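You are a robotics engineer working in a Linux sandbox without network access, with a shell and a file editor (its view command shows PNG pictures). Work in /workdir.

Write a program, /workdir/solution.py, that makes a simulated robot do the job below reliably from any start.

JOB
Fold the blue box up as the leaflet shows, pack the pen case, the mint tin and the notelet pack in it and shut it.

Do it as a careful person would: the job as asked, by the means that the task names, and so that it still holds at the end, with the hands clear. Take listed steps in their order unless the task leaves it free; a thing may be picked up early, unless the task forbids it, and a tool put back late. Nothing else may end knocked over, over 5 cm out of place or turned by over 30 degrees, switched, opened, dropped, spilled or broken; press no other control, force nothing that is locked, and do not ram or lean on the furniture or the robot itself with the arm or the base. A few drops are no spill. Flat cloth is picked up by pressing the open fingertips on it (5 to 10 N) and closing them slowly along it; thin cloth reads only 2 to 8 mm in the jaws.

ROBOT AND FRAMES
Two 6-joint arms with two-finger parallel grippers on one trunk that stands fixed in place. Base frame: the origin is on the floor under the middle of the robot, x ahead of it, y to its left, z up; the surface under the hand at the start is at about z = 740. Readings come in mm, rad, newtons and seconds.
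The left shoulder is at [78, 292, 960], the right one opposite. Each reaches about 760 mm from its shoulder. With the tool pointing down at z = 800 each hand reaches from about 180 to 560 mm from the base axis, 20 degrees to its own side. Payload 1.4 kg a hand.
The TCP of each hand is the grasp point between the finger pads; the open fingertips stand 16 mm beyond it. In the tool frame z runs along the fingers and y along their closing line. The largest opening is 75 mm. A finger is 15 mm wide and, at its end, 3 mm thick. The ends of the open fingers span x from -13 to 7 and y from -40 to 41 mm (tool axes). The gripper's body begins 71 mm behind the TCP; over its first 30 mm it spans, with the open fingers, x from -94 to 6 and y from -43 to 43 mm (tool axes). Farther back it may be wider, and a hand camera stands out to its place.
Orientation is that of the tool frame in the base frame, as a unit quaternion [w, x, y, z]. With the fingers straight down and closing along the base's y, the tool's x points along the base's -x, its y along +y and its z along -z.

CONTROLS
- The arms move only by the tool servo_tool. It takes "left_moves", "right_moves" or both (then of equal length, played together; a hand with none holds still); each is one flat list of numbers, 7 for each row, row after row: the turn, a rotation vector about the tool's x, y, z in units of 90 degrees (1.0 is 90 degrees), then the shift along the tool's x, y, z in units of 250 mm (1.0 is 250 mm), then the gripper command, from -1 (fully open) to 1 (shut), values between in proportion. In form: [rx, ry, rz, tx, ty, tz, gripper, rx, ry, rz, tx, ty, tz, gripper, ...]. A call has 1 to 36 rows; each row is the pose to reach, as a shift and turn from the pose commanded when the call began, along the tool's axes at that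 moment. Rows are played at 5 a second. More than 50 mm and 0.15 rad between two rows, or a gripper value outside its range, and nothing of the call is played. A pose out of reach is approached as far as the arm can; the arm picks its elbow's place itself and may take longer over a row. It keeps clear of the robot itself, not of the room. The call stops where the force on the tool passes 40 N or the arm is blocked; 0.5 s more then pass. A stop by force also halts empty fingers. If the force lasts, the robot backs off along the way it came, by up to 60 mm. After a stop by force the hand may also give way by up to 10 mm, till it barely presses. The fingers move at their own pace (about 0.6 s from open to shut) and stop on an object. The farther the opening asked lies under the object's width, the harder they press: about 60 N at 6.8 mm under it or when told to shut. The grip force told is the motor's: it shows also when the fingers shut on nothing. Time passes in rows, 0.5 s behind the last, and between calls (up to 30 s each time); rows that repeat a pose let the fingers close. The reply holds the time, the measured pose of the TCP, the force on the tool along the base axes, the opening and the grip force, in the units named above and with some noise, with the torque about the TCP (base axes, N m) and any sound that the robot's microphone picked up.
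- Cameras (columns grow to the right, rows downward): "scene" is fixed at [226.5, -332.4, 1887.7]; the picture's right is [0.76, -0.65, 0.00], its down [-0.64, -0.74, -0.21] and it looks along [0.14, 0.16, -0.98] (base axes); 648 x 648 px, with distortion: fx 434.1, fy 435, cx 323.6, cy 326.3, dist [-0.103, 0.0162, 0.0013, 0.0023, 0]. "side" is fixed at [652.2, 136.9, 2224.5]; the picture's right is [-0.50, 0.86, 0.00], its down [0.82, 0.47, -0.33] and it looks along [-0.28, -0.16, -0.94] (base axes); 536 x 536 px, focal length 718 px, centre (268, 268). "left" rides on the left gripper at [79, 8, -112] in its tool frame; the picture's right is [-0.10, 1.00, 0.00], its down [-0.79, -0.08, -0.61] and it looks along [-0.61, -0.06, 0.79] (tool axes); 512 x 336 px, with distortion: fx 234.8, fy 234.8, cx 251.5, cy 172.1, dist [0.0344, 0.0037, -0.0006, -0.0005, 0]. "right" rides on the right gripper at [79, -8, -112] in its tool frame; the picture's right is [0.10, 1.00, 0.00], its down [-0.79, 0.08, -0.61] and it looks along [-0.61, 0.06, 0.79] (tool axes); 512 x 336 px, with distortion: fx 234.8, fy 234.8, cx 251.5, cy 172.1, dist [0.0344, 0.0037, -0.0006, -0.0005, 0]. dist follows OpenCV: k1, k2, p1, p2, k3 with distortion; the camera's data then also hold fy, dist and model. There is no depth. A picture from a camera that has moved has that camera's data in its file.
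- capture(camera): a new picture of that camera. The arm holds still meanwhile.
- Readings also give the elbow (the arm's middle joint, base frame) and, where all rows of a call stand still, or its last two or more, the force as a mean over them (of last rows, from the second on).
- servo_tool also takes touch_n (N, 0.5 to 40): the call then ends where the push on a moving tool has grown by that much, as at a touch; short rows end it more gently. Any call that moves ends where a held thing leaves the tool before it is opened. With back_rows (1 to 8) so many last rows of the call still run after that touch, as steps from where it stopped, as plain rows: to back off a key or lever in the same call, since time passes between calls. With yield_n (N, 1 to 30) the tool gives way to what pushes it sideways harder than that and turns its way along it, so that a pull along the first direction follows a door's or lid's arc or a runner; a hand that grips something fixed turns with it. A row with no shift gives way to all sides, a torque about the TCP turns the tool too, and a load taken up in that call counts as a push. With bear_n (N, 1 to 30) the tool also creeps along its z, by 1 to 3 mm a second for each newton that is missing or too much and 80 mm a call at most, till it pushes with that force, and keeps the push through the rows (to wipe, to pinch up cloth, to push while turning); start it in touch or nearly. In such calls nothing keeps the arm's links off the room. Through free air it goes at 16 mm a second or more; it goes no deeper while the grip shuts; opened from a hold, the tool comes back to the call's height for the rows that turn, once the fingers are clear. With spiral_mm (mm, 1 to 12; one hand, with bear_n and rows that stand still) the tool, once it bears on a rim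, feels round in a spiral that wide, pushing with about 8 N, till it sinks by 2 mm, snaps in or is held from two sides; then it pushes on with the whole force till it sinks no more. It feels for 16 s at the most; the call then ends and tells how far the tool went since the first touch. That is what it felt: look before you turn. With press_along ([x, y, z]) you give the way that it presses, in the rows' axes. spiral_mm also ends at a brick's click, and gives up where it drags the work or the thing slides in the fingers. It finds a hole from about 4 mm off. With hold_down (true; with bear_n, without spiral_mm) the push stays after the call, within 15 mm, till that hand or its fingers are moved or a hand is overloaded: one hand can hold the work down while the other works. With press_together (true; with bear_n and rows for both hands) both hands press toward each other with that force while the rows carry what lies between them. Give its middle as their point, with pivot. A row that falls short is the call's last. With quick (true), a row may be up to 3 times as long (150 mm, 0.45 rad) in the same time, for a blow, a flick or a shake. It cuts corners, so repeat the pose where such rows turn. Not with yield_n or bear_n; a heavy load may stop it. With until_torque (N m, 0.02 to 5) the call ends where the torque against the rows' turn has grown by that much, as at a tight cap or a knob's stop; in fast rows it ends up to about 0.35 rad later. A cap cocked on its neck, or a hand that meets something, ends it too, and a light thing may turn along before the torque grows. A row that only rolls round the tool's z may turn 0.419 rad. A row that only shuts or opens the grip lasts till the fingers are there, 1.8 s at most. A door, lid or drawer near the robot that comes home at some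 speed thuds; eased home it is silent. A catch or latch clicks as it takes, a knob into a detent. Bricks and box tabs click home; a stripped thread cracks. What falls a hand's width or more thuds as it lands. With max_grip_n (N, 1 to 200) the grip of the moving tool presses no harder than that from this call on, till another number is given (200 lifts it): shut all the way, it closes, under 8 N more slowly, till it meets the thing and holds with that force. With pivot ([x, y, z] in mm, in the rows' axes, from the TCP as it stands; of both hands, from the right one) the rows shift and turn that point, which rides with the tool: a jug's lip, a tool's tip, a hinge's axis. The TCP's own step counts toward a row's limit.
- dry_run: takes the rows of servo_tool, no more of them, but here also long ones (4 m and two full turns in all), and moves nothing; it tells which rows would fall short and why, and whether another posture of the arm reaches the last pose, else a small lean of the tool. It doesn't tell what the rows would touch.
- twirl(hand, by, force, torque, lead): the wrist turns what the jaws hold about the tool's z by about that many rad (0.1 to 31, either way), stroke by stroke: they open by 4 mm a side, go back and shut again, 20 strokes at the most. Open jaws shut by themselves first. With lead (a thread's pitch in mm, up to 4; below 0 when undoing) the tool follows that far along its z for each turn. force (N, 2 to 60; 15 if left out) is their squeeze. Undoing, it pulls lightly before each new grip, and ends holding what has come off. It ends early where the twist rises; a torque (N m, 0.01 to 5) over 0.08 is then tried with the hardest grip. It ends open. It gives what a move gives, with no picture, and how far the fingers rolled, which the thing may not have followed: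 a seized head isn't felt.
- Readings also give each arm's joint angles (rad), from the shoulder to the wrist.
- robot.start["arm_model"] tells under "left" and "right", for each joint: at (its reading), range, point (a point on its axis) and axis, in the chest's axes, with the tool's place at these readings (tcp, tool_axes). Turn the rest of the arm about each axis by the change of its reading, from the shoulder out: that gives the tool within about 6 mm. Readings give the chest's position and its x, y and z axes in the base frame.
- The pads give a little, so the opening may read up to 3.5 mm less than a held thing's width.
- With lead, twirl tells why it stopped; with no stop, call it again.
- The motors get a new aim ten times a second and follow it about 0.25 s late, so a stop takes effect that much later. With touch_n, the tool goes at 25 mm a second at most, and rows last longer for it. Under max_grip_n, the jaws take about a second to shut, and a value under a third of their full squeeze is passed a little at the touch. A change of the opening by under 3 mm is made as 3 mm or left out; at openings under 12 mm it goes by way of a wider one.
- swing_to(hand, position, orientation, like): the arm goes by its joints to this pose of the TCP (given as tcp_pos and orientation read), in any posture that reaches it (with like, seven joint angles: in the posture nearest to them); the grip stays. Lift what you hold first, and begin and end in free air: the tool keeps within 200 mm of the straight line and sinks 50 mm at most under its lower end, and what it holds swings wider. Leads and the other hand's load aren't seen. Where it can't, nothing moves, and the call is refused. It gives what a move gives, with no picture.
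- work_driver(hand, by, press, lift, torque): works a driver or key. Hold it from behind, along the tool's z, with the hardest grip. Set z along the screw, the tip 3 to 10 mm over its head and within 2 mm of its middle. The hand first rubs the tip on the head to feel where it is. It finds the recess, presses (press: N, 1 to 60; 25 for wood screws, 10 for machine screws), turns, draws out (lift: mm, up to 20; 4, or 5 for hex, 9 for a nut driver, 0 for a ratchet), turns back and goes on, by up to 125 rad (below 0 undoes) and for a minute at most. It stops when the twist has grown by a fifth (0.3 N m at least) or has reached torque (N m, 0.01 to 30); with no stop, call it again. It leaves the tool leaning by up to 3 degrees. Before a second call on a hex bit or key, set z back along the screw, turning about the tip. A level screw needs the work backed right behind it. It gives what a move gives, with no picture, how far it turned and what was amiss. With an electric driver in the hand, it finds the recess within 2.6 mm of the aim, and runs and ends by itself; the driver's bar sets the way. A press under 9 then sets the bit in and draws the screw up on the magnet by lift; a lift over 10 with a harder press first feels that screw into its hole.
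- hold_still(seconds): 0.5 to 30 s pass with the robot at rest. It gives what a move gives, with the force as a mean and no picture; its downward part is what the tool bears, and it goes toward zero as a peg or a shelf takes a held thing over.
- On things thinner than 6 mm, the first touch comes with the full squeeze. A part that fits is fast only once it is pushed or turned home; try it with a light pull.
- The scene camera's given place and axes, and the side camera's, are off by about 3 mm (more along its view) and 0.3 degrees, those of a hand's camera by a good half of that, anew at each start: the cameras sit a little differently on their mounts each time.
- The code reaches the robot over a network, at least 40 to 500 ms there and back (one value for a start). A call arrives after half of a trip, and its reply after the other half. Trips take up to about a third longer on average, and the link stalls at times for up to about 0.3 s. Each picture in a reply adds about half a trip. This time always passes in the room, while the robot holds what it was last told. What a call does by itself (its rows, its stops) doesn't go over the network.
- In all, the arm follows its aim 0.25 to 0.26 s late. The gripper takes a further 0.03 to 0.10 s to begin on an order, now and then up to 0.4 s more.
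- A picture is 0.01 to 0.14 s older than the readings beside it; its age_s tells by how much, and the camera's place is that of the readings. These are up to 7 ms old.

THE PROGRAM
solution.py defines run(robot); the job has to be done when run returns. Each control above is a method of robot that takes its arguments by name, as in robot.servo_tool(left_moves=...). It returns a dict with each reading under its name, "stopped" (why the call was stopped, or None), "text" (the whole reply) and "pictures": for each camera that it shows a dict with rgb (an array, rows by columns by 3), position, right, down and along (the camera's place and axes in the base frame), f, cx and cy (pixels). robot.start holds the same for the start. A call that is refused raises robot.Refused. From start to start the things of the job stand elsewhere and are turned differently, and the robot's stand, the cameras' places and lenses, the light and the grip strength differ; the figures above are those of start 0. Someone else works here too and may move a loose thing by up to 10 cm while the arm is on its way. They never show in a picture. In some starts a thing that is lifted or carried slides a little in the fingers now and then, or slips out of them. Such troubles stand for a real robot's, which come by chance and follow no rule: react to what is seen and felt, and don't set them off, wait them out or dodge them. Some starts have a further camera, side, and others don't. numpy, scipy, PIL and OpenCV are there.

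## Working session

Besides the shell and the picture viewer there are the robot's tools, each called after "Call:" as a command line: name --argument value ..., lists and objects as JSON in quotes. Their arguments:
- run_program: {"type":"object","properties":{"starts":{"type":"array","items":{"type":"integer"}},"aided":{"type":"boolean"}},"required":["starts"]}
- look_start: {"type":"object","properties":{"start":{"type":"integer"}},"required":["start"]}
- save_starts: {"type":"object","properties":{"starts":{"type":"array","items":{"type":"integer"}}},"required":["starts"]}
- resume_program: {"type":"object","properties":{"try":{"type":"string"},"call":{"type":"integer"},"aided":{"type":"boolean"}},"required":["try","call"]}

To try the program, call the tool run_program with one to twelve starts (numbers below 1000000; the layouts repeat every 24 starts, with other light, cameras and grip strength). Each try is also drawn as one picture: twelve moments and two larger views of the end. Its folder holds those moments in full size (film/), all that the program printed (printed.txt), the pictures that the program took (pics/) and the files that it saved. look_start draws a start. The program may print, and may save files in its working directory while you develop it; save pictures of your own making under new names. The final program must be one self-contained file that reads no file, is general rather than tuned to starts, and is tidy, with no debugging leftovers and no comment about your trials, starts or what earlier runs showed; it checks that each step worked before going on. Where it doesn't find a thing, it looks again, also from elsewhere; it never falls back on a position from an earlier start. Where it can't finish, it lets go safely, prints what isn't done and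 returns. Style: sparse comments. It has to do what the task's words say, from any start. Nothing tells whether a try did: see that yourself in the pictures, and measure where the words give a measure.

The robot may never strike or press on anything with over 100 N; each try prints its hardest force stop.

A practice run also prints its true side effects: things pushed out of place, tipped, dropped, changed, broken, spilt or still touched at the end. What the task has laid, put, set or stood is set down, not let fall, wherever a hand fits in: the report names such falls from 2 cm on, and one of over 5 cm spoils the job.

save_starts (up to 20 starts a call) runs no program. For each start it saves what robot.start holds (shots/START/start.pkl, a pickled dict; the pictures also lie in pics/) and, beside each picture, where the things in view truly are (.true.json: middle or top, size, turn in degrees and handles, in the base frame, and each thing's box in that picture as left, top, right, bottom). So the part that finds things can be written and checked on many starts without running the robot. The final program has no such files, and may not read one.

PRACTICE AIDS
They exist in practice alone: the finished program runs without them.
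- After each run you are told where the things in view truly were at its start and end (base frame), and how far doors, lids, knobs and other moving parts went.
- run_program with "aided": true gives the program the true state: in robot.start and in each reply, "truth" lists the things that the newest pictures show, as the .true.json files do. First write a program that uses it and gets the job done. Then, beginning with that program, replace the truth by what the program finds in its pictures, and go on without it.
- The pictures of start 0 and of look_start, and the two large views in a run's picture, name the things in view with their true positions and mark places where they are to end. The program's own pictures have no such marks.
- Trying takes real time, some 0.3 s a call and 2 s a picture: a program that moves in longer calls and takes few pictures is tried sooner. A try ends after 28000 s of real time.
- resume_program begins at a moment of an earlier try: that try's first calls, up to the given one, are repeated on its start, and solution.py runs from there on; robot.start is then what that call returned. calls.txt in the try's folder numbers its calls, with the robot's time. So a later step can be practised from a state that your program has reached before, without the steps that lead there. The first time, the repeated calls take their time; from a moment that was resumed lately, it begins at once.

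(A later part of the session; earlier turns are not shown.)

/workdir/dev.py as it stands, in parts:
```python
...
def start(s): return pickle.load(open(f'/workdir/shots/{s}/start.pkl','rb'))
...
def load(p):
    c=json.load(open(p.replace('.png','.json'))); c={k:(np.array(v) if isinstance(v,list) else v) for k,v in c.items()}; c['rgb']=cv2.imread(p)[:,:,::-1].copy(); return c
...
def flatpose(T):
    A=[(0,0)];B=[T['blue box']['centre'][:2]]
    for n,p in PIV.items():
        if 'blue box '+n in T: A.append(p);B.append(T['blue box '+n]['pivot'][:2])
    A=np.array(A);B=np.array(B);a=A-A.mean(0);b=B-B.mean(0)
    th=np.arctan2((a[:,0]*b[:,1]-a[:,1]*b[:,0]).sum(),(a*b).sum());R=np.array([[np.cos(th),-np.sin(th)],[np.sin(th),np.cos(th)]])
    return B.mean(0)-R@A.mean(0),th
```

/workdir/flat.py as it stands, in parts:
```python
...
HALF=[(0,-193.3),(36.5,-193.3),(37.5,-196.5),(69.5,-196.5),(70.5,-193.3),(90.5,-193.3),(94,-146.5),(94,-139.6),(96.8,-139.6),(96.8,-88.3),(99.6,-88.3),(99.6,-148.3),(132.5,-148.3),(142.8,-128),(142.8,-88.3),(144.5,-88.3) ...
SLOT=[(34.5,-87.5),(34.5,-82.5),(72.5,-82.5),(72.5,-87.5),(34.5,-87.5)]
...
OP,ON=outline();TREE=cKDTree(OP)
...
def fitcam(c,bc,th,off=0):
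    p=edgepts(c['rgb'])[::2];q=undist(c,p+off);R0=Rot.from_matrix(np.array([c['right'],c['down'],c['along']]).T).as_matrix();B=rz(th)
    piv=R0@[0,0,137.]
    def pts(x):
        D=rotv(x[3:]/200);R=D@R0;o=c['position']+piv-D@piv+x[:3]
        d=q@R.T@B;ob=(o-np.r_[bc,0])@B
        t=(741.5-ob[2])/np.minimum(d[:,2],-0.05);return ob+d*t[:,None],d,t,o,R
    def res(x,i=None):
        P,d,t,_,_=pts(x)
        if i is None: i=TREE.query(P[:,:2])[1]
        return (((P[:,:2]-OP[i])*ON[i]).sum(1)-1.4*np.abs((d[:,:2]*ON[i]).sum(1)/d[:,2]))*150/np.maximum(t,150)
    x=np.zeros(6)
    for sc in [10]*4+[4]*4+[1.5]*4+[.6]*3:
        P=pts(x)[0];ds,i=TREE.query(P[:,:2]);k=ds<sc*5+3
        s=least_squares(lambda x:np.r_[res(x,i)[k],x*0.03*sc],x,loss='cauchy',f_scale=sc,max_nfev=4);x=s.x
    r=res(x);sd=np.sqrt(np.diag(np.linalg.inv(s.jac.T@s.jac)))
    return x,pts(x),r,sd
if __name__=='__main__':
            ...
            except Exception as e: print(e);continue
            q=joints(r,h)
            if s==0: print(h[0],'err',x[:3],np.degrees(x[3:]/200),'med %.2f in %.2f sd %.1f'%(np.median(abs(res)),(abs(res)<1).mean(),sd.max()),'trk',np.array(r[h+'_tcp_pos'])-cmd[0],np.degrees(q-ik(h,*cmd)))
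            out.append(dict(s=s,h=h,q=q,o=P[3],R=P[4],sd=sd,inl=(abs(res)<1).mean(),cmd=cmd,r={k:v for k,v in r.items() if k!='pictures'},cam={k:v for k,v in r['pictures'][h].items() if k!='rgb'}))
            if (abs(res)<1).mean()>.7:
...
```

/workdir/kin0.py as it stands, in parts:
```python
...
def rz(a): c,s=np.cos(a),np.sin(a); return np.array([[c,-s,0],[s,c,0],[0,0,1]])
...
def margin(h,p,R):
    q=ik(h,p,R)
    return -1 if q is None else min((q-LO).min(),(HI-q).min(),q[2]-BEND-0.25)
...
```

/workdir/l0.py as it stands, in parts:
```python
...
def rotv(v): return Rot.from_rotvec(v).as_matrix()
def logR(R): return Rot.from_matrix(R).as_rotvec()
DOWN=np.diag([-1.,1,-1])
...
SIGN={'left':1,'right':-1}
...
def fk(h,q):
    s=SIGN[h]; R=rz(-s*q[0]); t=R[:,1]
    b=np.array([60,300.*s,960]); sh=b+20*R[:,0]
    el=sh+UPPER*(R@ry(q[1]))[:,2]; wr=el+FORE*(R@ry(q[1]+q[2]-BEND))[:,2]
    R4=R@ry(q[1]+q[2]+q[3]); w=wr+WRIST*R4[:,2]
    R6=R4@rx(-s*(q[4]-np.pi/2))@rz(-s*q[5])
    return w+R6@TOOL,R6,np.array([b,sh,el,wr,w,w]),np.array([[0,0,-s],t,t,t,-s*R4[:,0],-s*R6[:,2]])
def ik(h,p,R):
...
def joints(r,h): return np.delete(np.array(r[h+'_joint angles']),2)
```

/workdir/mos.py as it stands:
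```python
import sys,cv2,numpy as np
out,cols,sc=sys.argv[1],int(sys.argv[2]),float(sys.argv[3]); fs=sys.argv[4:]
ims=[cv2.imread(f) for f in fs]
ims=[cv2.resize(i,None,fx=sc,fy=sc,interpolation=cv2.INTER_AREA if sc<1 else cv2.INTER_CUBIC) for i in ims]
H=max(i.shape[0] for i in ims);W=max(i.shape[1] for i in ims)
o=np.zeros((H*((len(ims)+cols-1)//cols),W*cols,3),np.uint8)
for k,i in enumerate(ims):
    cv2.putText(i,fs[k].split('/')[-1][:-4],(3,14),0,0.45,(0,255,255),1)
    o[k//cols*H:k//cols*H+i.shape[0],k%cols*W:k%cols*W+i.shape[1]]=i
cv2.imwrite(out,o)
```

```bash
cd /workdir; python3 -c "
import pickle
l=pickle.load(open('runs/004_start0/log.pkl','rb'));r=l[1][2];print(r.keys());print(r['text']);print([t['name'] for t in r['truth']])"
python3 - <<'E'
s=open('/workdir/flat.py').read()
s=s.replace("            q=joints(r,h)\n","""            c=r['pictures'][h];Rc=Rot.from_matrix(np.array([c['right'],c['down'],c['along']]).T).as_matrix()
            st=start(s);c0=st['pictures'][h];m=st['arm_model'][h];p0,R0=fk(h,np.delete(m['at'],2))[:2]
            Rt=Rc@(R0.T@Rot.from_matrix(np.array([c0['right'],c0['down'],c0['along']]).T).as_matrix()).T;pt=c['position']-Rt@R0.T@(c0['position']-p0)
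            r[h+'_tcp_pos']=pt;q=ik(h,pt,Rt)
""")
open('/workdir/flat.py','w').write(s)
E
python3 flat.py; python3 -c "
from l0 import *; from dev import *
for h in SIGN:
  A=[]
  for s in range(24):
    st=start(s);c0=st['pictures'][h];m=st['arm_model'][h];p0,R0=fk(h,np.delete(m['at'],2))[:2]
    A.append(np.r_[R0.T@(c0['position']-p0),logR(R0.T@np.array([c0['right'],c0['down'],c0['along']]).T)])
  print(np.mean(A,0).round(4),np.std(A,0).round(4))
print([(start(s)['pictures']['left']['cx'],start(s)['pictures']['left']['dist'][0]) for s in range(4)])
"
```

```text
dict_keys(['stopped', 'text', 'taken', 'truth', 'pictures'])
taken
['blue box', 'pen case', 'blue box inside', 'mint tin', 'notelet pack', 'blue box right side', 'blue box right front ear', 'blue box front wall', 'blue box wall top', 'blue box inner wall', 'blue box right back ear', 'blue box back wall', 'blue box left side', 'blue box left front ear', 'blue box lid flap', 'blue box right lid wing']
l err [5.4 2.4 2.8] [0.6 0.6 0.8] med 0.09 in 0.99 sd 2.1 trk [ 0.1 -0.1  2.1] [ 0.  -0.4  0.1  0.   0.1  0.4]
l err [3.8 4.1 0.5] [0.1 0.3 0.9] med 0.18 in 0.72 sd 0.5 trk [0.8 2.2 3. ] [-0.1 -0.7  0.6 -0.1  0.4 -0.4]
l err [ 0.3  6.6 -1.9] [0.4 0.7 0.6] med 0.11 in 0.80 sd 2.2 trk [-0.6  0.9 -2. ] [-0.1  0.3 -0.   0.2 -0.2 -0.1]
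l err [-2.2  7.8 -1.8] [0.2 0.6 0.2] med 0.10 in 0.73 sd 2.7 trk [-0.4  0.7 -1. ] [-0.1  0.1  0.   0.1 -0.1 -0.2]
l err [1.8 2.8 1.8] [0.2 0.2 0.6] med 0.09 in 1.00 sd 0.5 trk [ 1.3 -0.5  2.2] [ 0.1 -0.2 -0.4  0.2  0.3  0.2]
l err [0.4 3.  5.4] [0.3 1.  0.6] med 0.11 in 0.79 sd 1.1 trk [ 0.8 -1.2 -0.2] [ 0.1  0.7 -0.8  0.6 -0.2 -0.1]
l err [-0.8  4.6 -2.7] [0.6 0.9 0.6] med 0.20 in 0.59 sd 3.7 trk [-1.5  0.4  1.5] [-0.  -0.5  0.5 -0.1 -0.3  0.1]
l err [-0.8  2.1 -3.5] [-0.4  0.  -0. ] med 0.25 in 0.55 sd 3.1 trk [-1.8 -0.1  2.5] [ 0.1 -0.7  0.9 -0.3  0.1  0.4]
l err [ 3.2  6.  -1.7] [0.7 0.5 0.7] med 0.12 in 0.92 sd 0.6 trk [ 0.6 -0.7 -3.5] [ 0.1  0.2  0.3 -0.8  0.3 -0.2]
l err [ 1.9  3.1 -0.6] [0.1 1.  0.1] med 55.15 in 0.47 sd 3.5 trk [-0.5 -0.7  2.5] [ 0.  -0.5  0.4 -0.2 -0.3  0.2]
l err [-0.4  7.5 -1.9] [0.7 0.4 0.7] med 0.11 in 0.68 sd 4.0 trk [-0.   1.6 -3.5] [ 0.1  0.5  0.1 -0.   0.5 -0.2]
l err [ 1.7  5.6 -0.6] [0.3 0.9 0.6] med 0.16 in 0.70 sd 1.3 trk [1.6 2.7 2.7] [-0.3 -0.4  0.1  0.2  0.2 -0.1]
l err [ 2.   4.7 -0.2] [0.1 0.7 0.7] med 0.10 in 1.00 sd 0.5 trk [0.6 0.2 0.3] [-0.1  0.1 -0.4  0.4 -0.2  0.2]
l err [ 4.5  5.  -0.5] [0.4 0.4 0.8] med 0.04 in 1.00 sd 1.3 trk [0.8 1.  1.4] [ 0.  -0.4  0.4 -0.2  0.4 -0.1]
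l err [1.1 4.2 3.1] [0.1 1.  0.4] med 0.17 in 0.68 sd 1.0 trk [ 0.5 -1.4 -0.6] [-0.1  0.5 -0.7  0.6 -0.4  0.2]
l err [ 0.3  4.1 -0.4] [0.5 0.6 0.5] med 0.09 in 0.87 sd 1.0 trk [0.6 0.6 1.5] [-0.  -0.1 -0.2  0.4  0.2  0. ]
l err [1.2 4.4 1.7] [-0.1  0.8  0.5] med 0.18 in 0.66 sd 1.3 trk [-0.9 -2.   4.4] [ 0.3 -0.9 -0.2  0.8 -0.2  0.4]
l err [ 3.8  3.4 -0.3] [0.3 0.3 0.9] med 0.06 in 1.00 sd 0.7 trk [2.2 2.8 2.6] [-0.3 -0.2 -0.1  0.3  0.3 -0. ]
l err [-0.2  8.2 -2.2] [1.1 0.5 1. ] med 0.14 in 0.74 sd 3.6 trk [ 0.2  2.6 -3.8] [-0.3  0.3  0.3 -0.1 -0.5 -0.5]
l err [-3.3  2.7  6.6] [0.9 1.4 1.3] med 0.25 in 0.70 sd 1.7 trk [-2.3  2.4 -2.1] [-0.2 -0.5  1.1 -0.6  0.3  0.1]
r err [-1.8  1.4  1. ] [ 0.8 -1.  -0.5] med 0.16 in 0.87 sd 1.1 trk [ 0.2 -2.5  1.1] [-0.2 -0.8  1.3 -0.8 -0.1 -0.3]
r err [-4.1  2.7  1.7] [ 0.9 -1.  -0.3] med 0.13 in 0.76 sd 2.8 trk [-1.4  1.1 -3.7] [ 0.2  0.6 -0.2  0.3 -0.1  0.6]
r err [-2.1  0.4  1.5] [ 0.9 -1.1 -0.4] med 0.14 in 0.75 sd 1.0 trk [ 0.6 -2.2  2.8] [-0.1 -0.8  0.9 -0.5  0.2 -0.2]
r err [-0.1 -3.1  1.7] [ 1.4 -0.3  0.2] med 0.18 in 0.58 sd 2.2 trk [-2.  -1.9 -2.1] [ 0.2  0.1  0.5 -0.3  0.4  0.5]
r err [-1.8  2.5  0.1] [ 1.  -0.9 -0.4] med 0.15 in 0.67 sd 1.5 trk [-1.7 -0.1  2.1] [ 0.3 -0.5  0.4  0.1  0.3  0. ]
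r err [-2.1  1.   3.9] [ 0.8 -1.2 -0.1] med 0.37 in 0.57 sd 1.2 trk [0.5 1.  2.3] [ 0.3 -0.4  0.   0.1  0.5  0. ]
r err [-0.5 -1.2  0.7] [ 1.4 -0.4 -0.2] med 0.17 in 0.57 sd 3.7 trk [ 0.2 -2.2  3.3] [-0.2 -1.5  2.3 -1.1  0.   0.2]
r err [-3.7 -1.1 -1.6] [ 1.4 -0.9 -1.3] med 0.07 in 0.99 sd 4.4 trk [ 0.2 -1.4 -2.9] [-0.   0.2  0.2 -0.1  0.3  0.2]
r err [-1.1 -0.   1. ] [ 1.4 -0.6  0.2] med 0.31 in 0.55 sd 1.9 trk [-2.7  0.9  0.3] [ 0.3 -0.7  1.1 -0.9 -0.4 -0.5]
r err [-0.7 -0.9  1.1] [ 1.1 -0.9 -0.4] med 0.20 in 0.74 sd 1.4 trk [ 0.1 -1.5  0.9] [-0.1 -0.9  1.4 -1.3  0.2 -0.2]
r err [ 0.6 -1.6  1. ] [ 1.5 -0.5 -0.1] med 0.14 in 0.67 sd 2.2 trk [-1.3 -2.4  1.9] [-0.1 -0.9  1.1 -0.4 -0.2  0.1]
r err [-0.8  0.8  0.9] [ 1.2 -0.5  0.2] med 0.17 in 0.65 sd 1.0 trk [-0.1 -0.4  2.9] [ 0.1 -0.3  0.1  0.2  0.3 -0.4]
r err [-0.1 -0.3  0.6] [ 0.2 -1.1 -0.8] med 0.13 in 0.73 sd 2.4 trk [-0.4  0.1  2. ] [ 0.1 -0.7  0.4 -0.3  0.2  0.2]
r err [-1.8 -0.9  1.8] [ 0.6 -0.3 -0.7] med 0.17 in 0.68 sd 1.4 trk [-3.3 -5.1 -0.3] [-0.4 -1.2  2.1 -0.7 -0.3  0.3]
r err [-2.4  1.5  3. ] [ 0.5 -0.5 -0.6] med 0.16 in 0.91 sd 0.5 trk [-3.7 -1.8 -3.6] [-0.   0.   0.7 -0.2 -0.2  0.3]
r err [ 0.2 -1.1  0.4] [ 0.6 -0.7 -0.7] med 0.10 in 0.85 sd 1.6 trk [-0.2 -3.  -4.4] [-0.1  0.2  0.6 -0.2  0.3 -0. ]
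r err [-0.6  1.8  0.5] [ 0.6 -1.1 -0.7] med 0.08 in 1.00 sd 0.9 trk [-2.3  0.9 -1.1] [ 0.3  0.2  0.1  0.1 -0.1  0.3]
r err [-1.6 -0.6  1.8] [ 0.9 -1.2 -0.5] med 0.26 in 0.65 sd 1.5 trk [-1.4 -2.3 -0.1] [-0.2 -0.5  0.8 -0.4 -0.4 -0.5]
r err [0.5 1.7 0.8] [ 0.3 -0.7 -0.7] med 0.12 in 0.78 sd 0.7 trk [-3.2 -1.   1.7] [ 0.1 -1.5  2.2 -1.1  0.1  0.1]
r err [-1.3 -1.1  1.8] [ 1.3 -0.7  0.1] med 0.23 in 0.57 sd 2.4 trk [-1.1 -0.9  0.9] [ 0.  -0.6  0.8 -0.6 -0.1 -0.2]
[  78.8493    7.7496 -111.6627   -0.4959   -0.5472    1.6016] [0.2419 0.2651 0.1442 0.001  0.0008 0.0008]
[  79.0529   -8.0329 -111.9405   -0.5331   -0.4835    1.4154] [9.635e-01 1.039e+00 1.353e-01 1.000e-03 8.000e-04 8.000e-04]
[(251.5, np.float64(0.0344)), (251.5, np.float64(0.0344)), (251.5, np.float64(0.0344)), (251.5, np.float64(0.0344))]
```

```bash
cd /workdir; sed -i 's/return x,pts(x),r,sd/fitcam.H=s.jac.T@s.jac;return x,pts(x),r,sd/; s/out.append(dict(s=s,/out.append(dict(x=x,H=fitcam.H,s=s,/; s/if s==0: print/if 0: print/' flat.py; python3 flat.py; cat > cal.py <<'E'
from flat import *
np.set_printoptions(precision=2,suppress=True,linewidth=200)
out,allp=pickle.load(open('cal.pkl','rb'))
def grav(h,q):
    p,R,P,A=fk(h,q)
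    ms=[(1.2,(P[1]+P[2])/2,1),(0.9,(P[2]+P[3])/2,2),(0.45,(P[3]+P[4])/2,3),(0.4,P[4]+R[:,2]*10,4),(0.7,P[4]+R[:,2]*75,5)]
    return np.array([sum(np.cross(c-P[j],[0,0,-9.81*m])@A[j] for m,c,k in ms if k>=j)/1000 for j in range(6)])
for s in(0,13,9):
  for h in SIGN:
    O=[o for o in out if o['s']==s and o['h']==h and o['sd'].max()<4 and o['inl']>.4]
    X=np.array([o['x'] for o in O]);print(s,h,len(O),'mean',X.mean(0)[:3],np.degrees(X.mean(0)[3:]/200),'sd',X.std(0)[:3],np.degrees(X.std(0)[3:]/200))
    G=[grav(h,o['q']) for o in O]
    def errs(y):
        E=[]
        for o,g in zip(O,G):
            p0,R0=fk(h,o['q'])[:2];c=o['cam'];Rc=Rot.from_matrix(np.array([c['right'],c['down'],c['along']]).T).as_matrix()
            p,R=fk(h,o['q']+np.radians(y[:6]+y[12:18]*g+y[18:24]*np.tanh(g/0.1)))[:2]
            R2=R@rotv(np.radians(y[9:12]))@R0.T@Rc;o2=p+R@(R0.T@(c['position']-p0)+y[6:9])
            E.append(np.r_[o2+R2[:,2]*137-o['o']-o['R'][:,2]*137,200*logR(R2@o['R'].T)])
        return np.array(E)
    Ls=[np.linalg.cholesky(np.linalg.inv(np.linalg.inv(o['H'])*0.5+np.eye(6)*.3**2)).T for o in O]
    for name,pr in(('off',[1]*6+[1.5]*3+[.2]*3+[1e-4]*12),('sag',[1]*6+[1.5]*3+[.2]*3+[.2]*6+[.3]*6)):
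        f=lambda y:np.r_[np.concatenate([L@e for L,e in zip(Ls,errs(y))]),y/pr]
        y=least_squares(f,np.zeros(24),loss='soft_l1',x_scale=pr,max_nfev=15).x;E=errs(y)
        print('   ',name,'rms',E.std(0),y[:12],y[12:] if name=='sag' else '')
i=TREE.query(allp)[1];r=((allp-OP[i])*ON[i]).sum(1)
k=0
for poly in(HALF,SLOT):
  for a,b in zip(poly,poly[1:]):
    n=int(np.linalg.norm(np.subtract(a,b))*2)+1;j=i%(len(OP)//2);m=(j>=k)&(j<k+n)&(abs(r)<3)
    m1=m&(j<k+n/2);m2=m&(j>=k+n/2);k+=n
    if m1.sum()>3 and m2.sum()>3 and max(abs(np.median(r[m1])),abs(np.median(r[m2])))>.25: print(a,b,np.median(r[m1]).round(1),np.median(r[m2]).round(1),end=' | ')
E
time python3 cal.py
```

```text
0 left 20 mean [1.2  4.61 0.18] [0.36 0.63 0.61] sd [2.17 1.79 2.6 ] [0.34 0.33 0.3 ]
    off rms [1.56 1.83 1.93 1.07 1.14 0.96] [-0.5   0.71 -0.53  0.61 -0.22  0.14  1.26  0.99 -3.21 -0.25 -0.04 -0.04] 
    sag rms [1.22 1.7  2.   1.04 1.1  0.86] [-0.47  0.08 -0.31  0.81 -0.16  0.14  1.42  1.51 -0.63 -0.11 -0.1  -0.04] [ 0.    0.03 -0.05  0.16  0.06 -0.    0.    0.01 -0.03  0.26  0.14  0.  ]
0 right 19 mean [-1.15  0.16  1.33] [ 0.93 -0.78 -0.35] sd [1.13 1.51 0.89] [0.39 0.3  0.33]
    off rms [1.15 1.47 0.57 0.68 0.84 0.78] [ 0.12 -0.21  0.88 -1.27  0.1   0.73  0.37 -0.84 -2.08 -0.18 -0.47  0.05] 
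    sag rms [0.97 1.44 0.43 0.65 0.51 0.72] [ 0.14 -1.11  0.82 -1.22  0.16  0.71  0.38 -0.7  -0.05 -0.24 -0.43  0.05] [-0.    0.05  0.05  0.04 -0.08  0.   -0.   -0.07  0.06  0.15  0.18  0.  ]
13 left 17 mean [ 2.13  6.12 -2.23] [ 3.6  -0.7  -1.65] sd [2.24 1.36 4.45] [0.69 0.54 0.65]
    off rms [1.94 2.03 1.17 0.91 0.94 0.83] [ 0.16  1.29 -2.04  3.04  2.42 -2.57  0.26 -0.54 -1.69  0.05  0.09  0.06] 
    sag rms [1.17 1.93 1.37 1.02 0.74 0.85] [ 0.14  1.07 -1.99  2.43  2.42 -2.54  0.   -0.13 -0.6   0.05  0.07  0.09] [ 0.   -0.01  0.05  0.25 -0.04 -0.   -0.    0.09 -0.16  0.58  0.04  0.  ]
13 right 20 mean [-2.34 -5.7  -0.79] [ 1.36  1.38 -5.09] sd [2.1  3.43 3.05] [1.4  1.46 0.67]
    off rms [1.29 2.09 1.42 0.82 1.55 0.97] [-0.84  0.39 -0.34  0.97 -0.27  5.16  2.    0.44 -1.97  0.1  -0.21  0.02] 
    sag rms [1.1  1.86 1.51 0.82 1.55 0.94] [-0.84 -0.32 -0.58  0.75 -0.28  5.12  1.59  0.09 -0.17  0.04 -0.2   0.03] [ 0.    0.03  0.14  0.16 -0.15 -0.    0.   -0.03 -0.05  0.34  0.03  0.  ]
9 left 17 mean [-2.23  4.83 -1.93] [ 0.9  -0.18  1.82] sd [1.99 1.83 2.59] [0.65 0.85 0.26]
    off rms [1.37 1.12 1.74 1.14 0.82 1.36] [ 0.11  0.35 -0.15  0.54  1.48  1.72  3.02 -0.4  -1.5  -0.22 -0.28 -0.02] 
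    sag rms [1.51 1.1  1.48 1.07 0.88 1.34] [ 0.08 -0.85  0.41  0.54  1.47  1.69  3.02 -0.65 -0.83 -0.2  -0.3  -0.01] [-0.    0.11 -0.13  0.15 -0.1  -0.    0.   -0.06  0.03  0.04  0.06  0.  ]
9 right 19 mean [ 3.04 -0.22 -2.49] [-1.93  1.61  2.4 ] sd [1.83 2.52 2.13] [0.91 0.93 0.31]
    off rms [2.09 2.56 1.7  0.82 1.75 0.5 ] [ 0.03  1.61 -2.16  2.61  0.68 -2.75 -2.86 -0.04  0.99 -0.16 -0.1  -0.03] 
    sag rms [1.88 2.41 1.46 0.87 1.48 0.48] [ 0.02  2.52 -3.14  2.54  0.69 -2.73 -2.08  0.3   0.59 -0.15 -0.17 -0.05] [-0.   -0.08  0.14  0.21  0.03 -0.   -0.    0.09 -0.09  0.12 -0.03  0.  ]
(36.5, -193.3) (37.5, -196.5) 0.3 0.5 | (37.5, -196.5) (69.5, -196.5) -0.2 -0.3 | (69.5, -196.5) (70.5, -193.3) -0.3 -0.4 | (94, -146.5) (94, -139.6) -0.4 0.1 | (92.1, 139.6) (92.1, 147) 0.5 0.4 | (92.1, 147) (100, 148.5) 0.3 0.1 | (132, 291) (92.1, 306) -0.1 0.3 | (34.5, -87.5) (34.5, -82.5) 0.2 0.3 | 
real	0m16.504s
user	0m16.640s
sys	0m0.052s
```

```bash
cd /workdir; python3 - <<'E'
s=open('cal.py').read()
s=s.replace("for s in(0,13,9):\n  for h","""for a,o in zip([None]+out,out):
    p,R=o['cmd'];h=o['h']
    p0,R0=a['cmd'] if a and a['h']==h else (np.array([250,430.*SIGN[h],1000]),DOWN)
    Q=[ik(h,p0+(p-p0)*t,R0@rotv(logR(R0.T@R)*t)) for t in np.linspace(0,1,40)]
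    z=Q[0].copy()
    for q in Q: z=np.clip(z,q-.01,q+.01)
    o['dir']=(Q[-1]-z)/.01
for s in(0,13,9):\n  for h""")
s=s.replace("y[18:24]*np.tanh(g/0.1)","y[18:24]*o['dir']").replace("('off',[1]*6+[1.5]*3+[.2]*3+[1e-4]*12),","").replace("[.3]*6)):","[.3]*6),):").replace("('sag',[1]*6","('sag',[2]*6")
s=s[:s.index("i=TREE")]
open('cal2.py','w').write(s)
E
python3 cal2.py | grep sag
```

```text
    sag rms [1.29 1.42 2.25 1.04 1.02 0.9 ] [-0.44  0.38  0.16  0.63 -0.07  0.16  1.59  1.34 -1.63 -0.05 -0.09 -0.04] [ 0.    0.02 -0.18  0.77  0.3   0.   -0.09 -0.08  0.04  0.07 -0.01 -0.07]
    sag rms [0.91 0.9  0.47 0.67 0.65 0.81] [ 0.13 -1.07  1.09 -1.29  0.08  0.72  1.07 -0.66 -1.24 -0.12 -0.39  0.03] [ 0.    0.07 -0.03  0.2   0.11  0.   -0.11 -0.12 -0.14 -0.1  -0.03 -0.06]
    sag rms [1.06 1.96 1.   0.88 0.49 0.99] [ 0.21  1.79 -3.21  2.63  2.49 -2.53  0.48 -0.42 -2.55  0.04 -0.    0.04] [-0.   -0.02  0.19  0.66  0.07  0.   -0.13 -0.05  0.08 -0.09  0.06 -0.11]
    sag rms [1.26 1.45 1.6  0.82 1.39 0.88] [-0.82  0.29 -0.86  0.64 -0.3   5.13  1.71 -0.34 -2.    0.08 -0.28  0.03] [ 0.    0.    0.16  0.45  0.04 -0.   -0.15 -0.13 -0.17 -0.08  0.01 -0.05]
    sag rms [1.27 0.71 1.48 1.03 0.86 1.21] [ 0.05 -0.19 -0.09  0.43  1.5   1.66  3.43 -0.43 -3.69 -0.14 -0.32  0.01] [-0.    0.08 -0.06  0.05 -0.05  0.   -0.18  0.07  0.1   0.03 -0.07 -0.09]
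    sag rms [1.86 1.6  1.43 0.84 1.44 0.76] [ 0.01  2.58 -3.93  2.83  0.61 -2.77 -1.38  1.05  0.43 -0.12 -0.2  -0.05] [ 0.   -0.06  0.22  0.2   0.03 -0.   -0.23  0.01  0.1  -0.02  0.01 -0.15]
```

```bash
cd /workdir; cat > rig1.py <<'E'
import numpy as np, cv2, pickle
from scipy.spatial.transform import Rotation as Rot
np.set_printoptions(precision=1,suppress=True,linewidth=200)
def unit(v):
    v=np.asarray(v,float); return v/np.linalg.norm(v)
def quatR(q): return Rot.from_quat([q[1],q[2],q[3],q[0]]).as_matrix()
def rotv(v): return Rot.from_rotvec(v).as_matrix()
def logR(R): return Rot.from_matrix(R).as_rotvec()
DOWN=np.diag([-1.,1,-1]); rad=np.radians
E
cat kin0.py >> rig1.py; sed -n '/^PIV=/,$p' dev.py >> rig1.py; cat >> rig1.py <<'E'
class Rig:
    def __init__(s,robot,off=None):
        s.r=robot; s.last=robot.start
        if 'left_tcp_pos' not in s.last: s.last=robot.hold_still(seconds=0.5)
        s.off=off or {h:np.zeros(6) for h in SIGN}
        s.raw={h:fk(h,joints(s.last,h))[:2] for h in SIGN}
        s.cmd={h:s.pose(h) for h in SIGN}
        s.w={h:s.last[h+'_gripper_width'] for h in SIGN}
        s.T={}
    def pose(s,h): return fk(h,joints(s.last,h)+s.off[h])[:2]
    def move(s,step=45,turn=0.13,hold=1,**kw):
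        goals={h:kw.pop(h) for h in SIGN if h in kw}
        goals={h:(g if isinstance(g,list) else [g]) for h,g in goals.items()}
        path={h:[] for h in goals}; cur={h:s.cmd[h]+(s.w[h],) for h in goals}
        for k in range(max(map(len,goals.values()))):
            G={h:g[min(k,len(g)-1)] for h,g in goals.items()}
            n=max(max(1,int(np.ceil(np.linalg.norm(p-cur[h][0])/step)),int(np.ceil(np.linalg.norm(logR(cur[h][1].T@R))/turn))) for h,(p,R,w) in G.items())
            for h,(p,R,w) in G.items():
                p0,R0,w0=cur[h]
                path[h]+=[(p0+(p-p0)*t,R0@rotv(logR(R0.T@R)*t),w0+(w-w0)*t) for t in np.arange(1,n+1)/n]; cur[h]=(p,R,w)
        for h in path:
            path[h]+=path[h][-1:]*hold
            for p,R,w in path[h]:
                if margin(h,p,R)<0: raise RuntimeError(f'reach {h} {p} {ik(h,p,R)}')
        for i in range(0,len(path[h]),36):
            a={}
            for h in path:
                p0,R0=s.raw[h]; rows=[]
                for p,R,w in path[h][i:i+36]:
                    pc,Rc=fk(h,ik(h,p,R)-s.off[h])[:2]
                    rows+=[float(x) for x in np.r_[logR(R0.T@Rc)/(np.pi/2),R0.T@(pc-p0)/250,np.clip(1-w/37.5,-1,1)]]
                a[h+'_moves']=rows; s.cmd[h]=(p,R); s.raw[h]=(pc,Rc); s.w[h]=w
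            s.last=s.r.servo_tool(**a,**kw)
            x=[l for l in s.last['text'].split('\n') if not l.startswith(('time','left_','right_','chest')) and 'joints allow' not in l]
            if x: print('!!',x)
            if s.last['stopped'] or 'out of reach' in s.last['text']:
                for h in path: s.cmd[h]=s.pose(h); s.raw[h]=fk(h,joints(s.last,h))[:2]
                break
        return s.last
    def rep(s,h,tag=''):
        p,R=s.pose(h)
        print(tag,h[0],'tip',s.B.T@(p+R@TIP-s.o),'lag',s.B.T@(p-s.cmd[h][0]),'dq',np.degrees(joints(s.last,h)-ik(h,*s.raw[h])),'F',s.B.T@s.last[h+'_force'],'w',s.last[h+'_gripper_width'])
    def see(s,*cams,tag=''):
        T={}
        for c in cams:
            for t in s.r.capture(camera=c)['truth']: T[t['name']]=t
        s.T.update(T); b=T.get('blue box',{})
        print('   SEE',tag,b.get('centre'),b.get('yaw'),b.get('tilt'),{n[9:]:t['now'] for n,t in T.items() if abs(t.get('now',0))>0.5})
    def frame(s,c,th): s.o=np.r_[c[:2],740]; s.B=rz(th)
    def at(s,uvz,z,x,w,pt=None):
        z=unit(z); y=unit(np.cross(z,x)); R=s.B@np.array([np.cross(y,z),y,z]).T
        return (s.o+s.B@np.asarray(uvz,float)-R@(TIP if pt is None else np.asarray(pt,float)),R,w)
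TIP=np.array([0,0,16.])
OFF0={'left':rad([-0.5,0.71,-0.53,0.61,-0.22,0.14]),'right':rad([0.12,-0.21,0.88,-1.27,0.1,0.73])}
E
cat > e3.py <<'E'
def run(robot):
    g=Rig(robot,OFF0); g.frame(*flatpose({t['name']:t for t in robot.start['truth']})); at=g.at
    D=[0,0,-1]
    zl=[-0.0,0.0,-1]; xl=[0,-1,0]
    g.move(right=at([0,70,60],D,[0.3,1,0],0),left=at([160,-60,60],zl,xl,0))
    for z in (20,10,5,0,-5,-10):
        g.move(right=at([0,70,z],D,[0.3,1,0],0),step=10,hold=2); g.rep('right',z)
    for z in (10,5,0,-3):
        g.move(left=at([160,-60,z],zl,xl,0),step=10,hold=2); g.rep('left',z)
    g.see('left','right')
    for u,z in ((152,-3),(146,-3),(140,-3),(135,-2),(135,3),(135,8),(133,15),(125,20),(115,22),(105,25),(100,25),(130,25)):
        r=g.move(left=at([u,-60,z],zl,xl,0),step=5,hold=2); g.rep('left',(u,z)); print([t['now'] for t in r['truth'] if t['name']=='blue box right side'])
        g.see('left')
    g.see('side','right')
E
cat rig1.py e3.py > solution.py
```

```text
(no output)
```

Call:
run_program --starts '[0]' --aided true

```text
start 0: the program ran to its end; ended at 39 s after 39 calls; force stops 0; side effects: welcome is still touched; picture: runs/005_start0/film.png
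truly, at the start (base frame, mm): blue box middle [401.0, -12.0, 741.0], turned 161.0 degrees; pen case middle [265.0, -463.0, 750.0], turned 86.0 degrees; blue box inside top [400.0, -13.0, 743.0], turned 161.0 degrees; mint tin middle [258.0, 321.0, 750.0], turned -10.0 degrees; notelet pack middle [460.0, 296.0, 749.0], turned -165.0 degrees; blue box right front ear middle [324.0, 138.0, 741.0], turned to -0.0 degrees (shut 90.0, open 0.0); blue box wall top middle [447.0, 124.0, 741.0], turned to -0.0 degrees (shut 90.0, open 0.0); blue box inner wall middle [455.0, 149.0, 741.0], turned to 0.0 degrees (shut 90.0, open 0.0); blue box front wall middle [438.0, 98.0, 741.0], turned to -0.0 degrees (shut 90.0, open 0.0); blue box right side middle [287.0, 27.0, 741.0], turned to 0.0 degrees (shut 90.0, open 0.0); blue box right back ear middle [250.0, -83.0, 741.0], turned to 0.0 degrees (shut 90.0, open 0.0); blue box back wall middle [364.0, -122.0, 741.0], turned to -0.0 degrees (shut 90.0, open 0.0); blue box right lid wing middle [223.0, -194.0, 741.0], turned to 0.0 degrees (shut 90.0, open 0.0); blue box left front ear middle [553.0, 61.0, 741.0], turned to -0.0 degrees (shut 90.0, open 0.0); blue box lid middle [329.0, -226.0, 741.0], turned to 0.0 degrees (shut 90.0, open 0.0); blue box left side middle [515.0, -50.0, 741.0], turned to 0.0 degrees (shut 90.0, open 0.0)
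truly, at the end (base frame, mm): blue box middle [401.0, -12.0, 741.0], turned 161.0 degrees; pen case middle [265.0, -463.0, 750.0], turned 86.0 degrees; blue box inside top [401.0, -14.0, 743.0], turned 161.0 degrees; mint tin middle [258.0, 321.0, 750.0], turned -10.0 degrees; notelet pack middle [460.0, 296.0, 749.0], turned -165.0 degrees; blue box back wall middle [364.0, -122.0, 741.0], turned to 0.0 degrees (shut 90.0, open 0.0); blue box right front ear middle [325.0, 138.0, 742.0], turned to -0.0 degrees (shut 90.0, open 0.0); blue box right side middle [287.0, 27.0, 742.0], turned to 0.8 degrees (shut 90.0, open 0.0); blue box right back ear middle [250.0, -83.0, 742.0], turned to 0.0 degrees (shut 90.0, open 0.0); blue box left back ear middle [478.0, -160.0, 742.0], turned to 0.0 degrees (shut 90.0, open 0.0); blue box left side middle [515.0, -51.0, 742.0], turned to 0.0 degrees (shut 90.0, open 0.0); blue box front wall middle [438.0, 98.0, 742.0], turned to -0.0 degrees (shut 90.0, open 0.0); blue box wall top middle [447.0, 124.0, 742.0], turned to -0.0 degrees (shut 90.0, open 0.0); blue box lid middle [329.0, -226.0, 741.0], turned to -0.0 degrees (shut 90.0, open 0.0); blue box inner wall middle [456.0, 149.0, 742.0], turned to -0.0 degrees (shut 90.0, open 0.0); blue box right lid wing middle [223.0, -194.0, 741.0], turned to 0.0 degrees (shut 90.0, open 0.0)
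truly, parts that move: blue box right front ear turns from 90 (shut) to 0 (open) degrees: -0 at the start, -0 to -0 on the way, -0 at the end; blue box wall top turns from 90 (shut) to 0 (open) degrees: -0 at the start, -0 to -0 on the way, -0 at the end; blue box inner wall turns from 90 (shut) to 0 (open) degrees: 0 at the start, 0 to 0 on the way, -0 at the end; blue box front wall turns from 90 (shut) to 0 (open) degrees: -0 at the start, -0 to -0 on the way, -0 at the end; blue box right side turns from 90 (shut) to 0 (open) degrees: 0 at the start, 0 to 0.8 on the way, 0.8 at the end; blue box right back ear turns from 90 (shut) to 0 (open) degrees: 0 at the start, 0 to 0 on the way, 0 at the end; blue box back wall turns from 90 (shut) to 0 (open) degrees: -0 at the start, -0 to -0 on the way, 0 at the end; blue box right lid wing turns from 90 (shut) to 0 (open) degrees: 0 at the start, 0 to 0 on the way, 0 at the end
58.2 -60.1  -1.2] lag [ 6.  -0.1  1.8] dq [ 0.4 -0.6  0.5  0.8 -0.3  0.4] F [2.  0.1 2.2] w 0.0
[0.0]
   SEE  [401.0, -12.0, 741.0] 161.0 0 {}
(146, -3) l tip [157.3 -60.7  -1.3] lag [10.8 -0.7  1.7] dq [ 0.5 -0.6  0.6  1.7 -0.9  0.4] F [3.3 1.  2.9] w 0.0
[0.0]
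   SEE  [401.0, -12.0, 741.0] 161.0 0 {}
(140, -3) l tip [155.2 -60.9  -1. ] lag [14.5 -0.8  2. ] dq [ 0.5 -0.7  0.7  2.4 -1.3  0.6] F [4.3 1.  3.3] w 0.0
[0.0]
   SEE  [401.0, -12.0, 741.0] 161.0 0 {}
(135, -2) l tip [144.7 -59.8  -0.6] lag [9.2 0.1 1.3] dq [ 0.2 -0.5  0.4  1.4 -1.1  0.6] F [ 3.  -0.5  0.9] w 0.0
[0.0]
   SEE  [401.0, -12.0, 741.0] 161.0 0 {}
(135, 3) l tip [144.3 -59.6   0.1] lag [ 8.8  0.3 -2.9] dq [ 0.2  0.2  0.6  0.6 -1.1  0.5] F [ 1.   0.5 -1.1] w 0.0
[0.1]
   SEE  [401.0, -12.0, 741.0] 161.0 0 {}
(135, 8) l tip [143.1 -59.8   4.2] lag [ 7.7  0.2 -3.8] dq [ 0.2  0.3  0.6  0.2 -0.9  0.5] F [ 1.   0.1 -1. ] w 0.0
[0.8]
   SEE  [401.0, -12.0, 741.0] 161.0 0 {'right side': 0.8}
(133, 15) l tip [136.3 -58.7  11.5] lag [ 3.2  1.1 -3.5] dq [ 0.   0.4  0.4 -0.4 -0.8  0.1] F [1.4 1.5 0.9] w 0.0
[0.8]
   SEE  [401.0, -12.0, 741.0] 161.0 0 {'right side': 0.8}
(125, 20) l tip [127.4 -57.4  18.9] lag [ 2.3  2.3 -1.1] dq [ 0.1 -0.1  0.4 -0.4 -0.8  0.1] F [-0.   0.1 -0.8] w 0.0
[0.8]
   SEE  [401.0, -12.0, 741.0] 161.0 0 {'right side': 0.8}
!! ['left hand out of reach, approached as far as the arm can: row 2 (row 2: the arm would meet the other arm; short by 4.0 mm and 0.0 rad)']
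(115, 22) l tip [123.8 -57.   21. ] lag [0. 0. 0.] dq [ 0.  0. -0.  0.  0.  0.] F [ 1.1 -0.5  0.5] w 0.0
[0.8]
   SEE  [401.0, -12.0, 741.0] 161.0 0 {'right side': 0.8}
!! ['left hand out of reach, approached as far as the arm can: row 1 (row 1: the arm would meet the other arm; short by 5.0 mm and 0.0 rad)']
(105, 25) l tip [123.8 -57.   21. ] lag [0. 0. 0.] dq [ 0.  0. -0.  0.  0.  0.] F [ 0.9 -0.3 -0.3] w 0.0
[0.8]
   SEE  [401.0, -12.0, 741.0] 161.0 0 {'right side': 0.8}
!! ['left hand out of reach, approached as far as the arm can: row 1 (row 1: the arm would meet the other arm; short by 5.0 mm and 0.0 rad)']
(100, 25) l tip [123.8 -57.   21. ] lag [0. 0. 0.] dq [ 0.  0. -0.  0.  0.  0.] F [ 2.  -0.4  0.1] w 0.0
[0.8]
   SEE  [401.0, -12.0, 741.0] 161.0 0 {'right side': 0.8}
(130, 25) l tip [127.2 -61.4  23.4] lag [-2.9 -1.2 -1.6] dq [-0.2  0.8 -0.8  0.2  0.5 -0.2] F [-1.3  0.7 -0.4] w 0.0
[0.8]
   SEE  [401.0, -12.0, 741.0] 161.0 0 {'right side': 0.8}
   SEE  [401.0, -12.0, 741.0] 161.0 0 {'right side': 0.8}
```

```bash
cd /workdir; d=$(ls -d runs/* | tail -1); cat $d/printed.txt; python3 mos.py v/a.png 4 0.7 $(ls $d/pics/*.png | grep -v 000_)
```

```text
20 r tip [-0.3 68.4 23.9] lag [-0.2 -1.5  3.9] dq [ 0.1 -0.4 -0.3  0.4 -0.   0.2] F [-0.2 -1.7  1.1] w 0.0
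10 r tip [ 0.3 68.  12.8] lag [ 0.4 -2.   2.8] dq [ 0.2 -0.3 -0.3  0.3 -0.   0.2] F [-0.2  0.6  0.8] w 0.0
5 r tip [ 0.6 69.7  7.2] lag [ 0.6 -0.3  2.2] dq [ 0.1 -0.2 -0.1  0.4 -0.   0.2] F [3.7 4.4 1.4] w 0.0
0 r tip [-0.2 68.6  4.3] lag [-0.1 -1.4  4.3] dq [ 0.1 -0.5 -0.3  0.5 -0.   0.2] F [0.  0.5 0.7] w 0.0
-5 r tip [-0.  67.5  1.3] lag [ 0.  -2.5  6.3] dq [ 0.2 -0.7 -0.4  0.8 -0.   0.2] F [0.7 1.3 2.6] w 0.0
-10 r tip [ 0.2 67.8  0.6] lag [ 0.3 -2.1 10.6] dq [ 0.2 -1.2 -0.5  1.5 -0.   0.2] F [0.9 0.6 4.7] w 0.0
10 l tip [158.5 -58.7  10.4] lag [-1.4  1.3  0.4] dq [ 0.  -0.1 -0.1 -0.2 -0.   0.1] F [-0.4  0.3  0.3] w 0.0
5 l tip [157.8 -58.3   5.9] lag [-2.1  1.7  0.9] dq [ 0.  -0.1 -0.2 -0.2 -0.   0.1] F [ 0.1 -0.7  1.2] w 0.0
0 l tip [158.5 -59.4   0.8] lag [-1.4  0.5  0.8] dq [-0.1 -0.1 -0.1 -0.1 -0.   0.1] F [ 0.2 -0.6  0.4] w 0.0
-3 l tip [158.6 -59.4  -1. ] lag [-1.4  0.5  2. ] dq [-0.1 -0.3 -0.2  0.2 -0.   0.1] F [ 1.4 -0.5  2. ] w 0.0
   SEE  [401.0, -12.0, 741.0] 161.0 0 {}
(152, -3) l tip [158.2 -60.1  -1.2] lag [ 6.  -0.1  1.8] dq [ 0.4 -0.6  0.5  0.8 -0.3  0.4] F [2.  0.1 2.2] w 0.0
[0.0]
   SEE  [401.0, -12.0, 741.0] 161.0 0 {}
(146, -3) l tip [157.3 -60.7  -1.3] lag [10.8 -0.7  1.7] dq [ 0.5 -0.6  0.6  1.7 -0.9  0.4] F [3.3 1.  2.9] w 0.0
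[0.0]
   SEE  [401.0, -12.0, 741.0] 161.0 0 {}
(140, -3) l tip [155.2 -60.9  -1. ] lag [14.5 -0.8  2. ] dq [ 0.5 -0.7  0.7  2.4 -1.3  0.6] F [4.3 1.  3.3] w 0.0
[0.0]
   SEE  [401.0, -12.0, 741.0] 161.0 0 {}
(135, -2) l tip [144.7 -59.8  -0.6] lag [9.2 0.1 1.3] dq [ 0.2 -0.5  0.4  1.4 -1.1  0.6] F [ 3.  -0.5  0.9] w 0.0
[0.0]
   SEE  [401.0, -12.0, 741.0] 161.0 0 {}
(135, 3) l tip [144.3 -59.6   0.1] lag [ 8.8  0.3 -2.9] dq [ 0.2  0.2  0.6  0.6 -1.1  0.5] F [ 1.   0.5 -1.1] w 0.0
[0.1]
   SEE  [401.0, -12.0, 741.0] 161.0 0 {}
(135, 8) l tip [143.1 -59.8   4.2] lag [ 7.7  0.2 -3.8] dq [ 0.2  0.3  0.6  0.2 -0.9  0.5] F [ 1.   0.1 -1. ] w 0.0
[0.8]
   SEE  [401.0, -12.0, 741.0] 161.0 0 {'right side': 0.8}
(133, 15) l tip [136.3 -58.7  11.5] lag [ 3.2  1.1 -3.5] dq [ 0.   0.4  0.4 -0.4 -0.8  0.1] F [1.4 1.5 0.9] w 0.0
[0.8]
   SEE  [401.0, -12.0, 741.0] 161.0 0 {'right side': 0.8}
(125, 20) l tip [127.4 -57.4  18.9] lag [ 2.3  2.3 -1.1] dq [ 0.1 -0.1  0.4 -0.4 -0.8  0.1] F [-0.   0.1 -0.8] w 0.0
[0.8]
   SEE  [401.0, -12.0, 741.0] 161.0 0 {'right side': 0.8}
!! ['left hand out of reach, approached as far as the arm can: row 2 (row 2: the arm would meet the other arm; short by 4.0 mm and 0.0 rad)']
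(115, 22) l tip [123.8 -57.   21. ] lag [0. 0. 0.] dq [ 0.  0. -0.  0.  0.  0.] F [ 1.1 -0.5  0.5] w 0.0
[0.8]
   SEE  [401.0, -12.0, 741.0] 161.0 0 {'right side': 0.8}
!! ['left hand out of reach, approached as far as the arm can: row 1 (row 1: the arm would meet the other arm; short by 5.0 mm and 0.0 rad)']
(105, 25) l tip [123.8 -57.   21. ] lag [0. 0. 0.] dq [ 0.  0. -0.  0.  0.  0.] F [ 0.9 -0.3 -0.3] w 0.0
[0.8]
   SEE  [401.0, -12.0, 741.0] 161.0 0 {'right side': 0.8}
!! ['left hand out of reach, approached as far as the arm can: row 1 (row 1: the arm would meet the other arm; short by 5.0 mm and 0.0 rad)']
(100, 25) l tip [123.8 -57.   21. ] lag [0. 0. 0.] dq [ 0.  0. -0.  0.  0.  0.] F [ 2.  -0.4  0.1] w 0.0
[0.8]
   SEE  [401.0, -12.0, 741.0] 161.0 0 {'right side': 0.8}
(130, 25) l tip [127.2 -61.4  23.4] lag [-2.9 -1.2 -1.6] dq [-0.2  0.8 -0.8  0.2  0.5 -0.2] F [-1.3  0.7 -0.4] w 0.0
[0.8]
   SEE  [401.0, -12.0, 741.0] 161.0 0 {'right side': 0.8}
   SEE  [401.0, -12.0, 741.0] 161.0 0 {'right side': 0.8}
```

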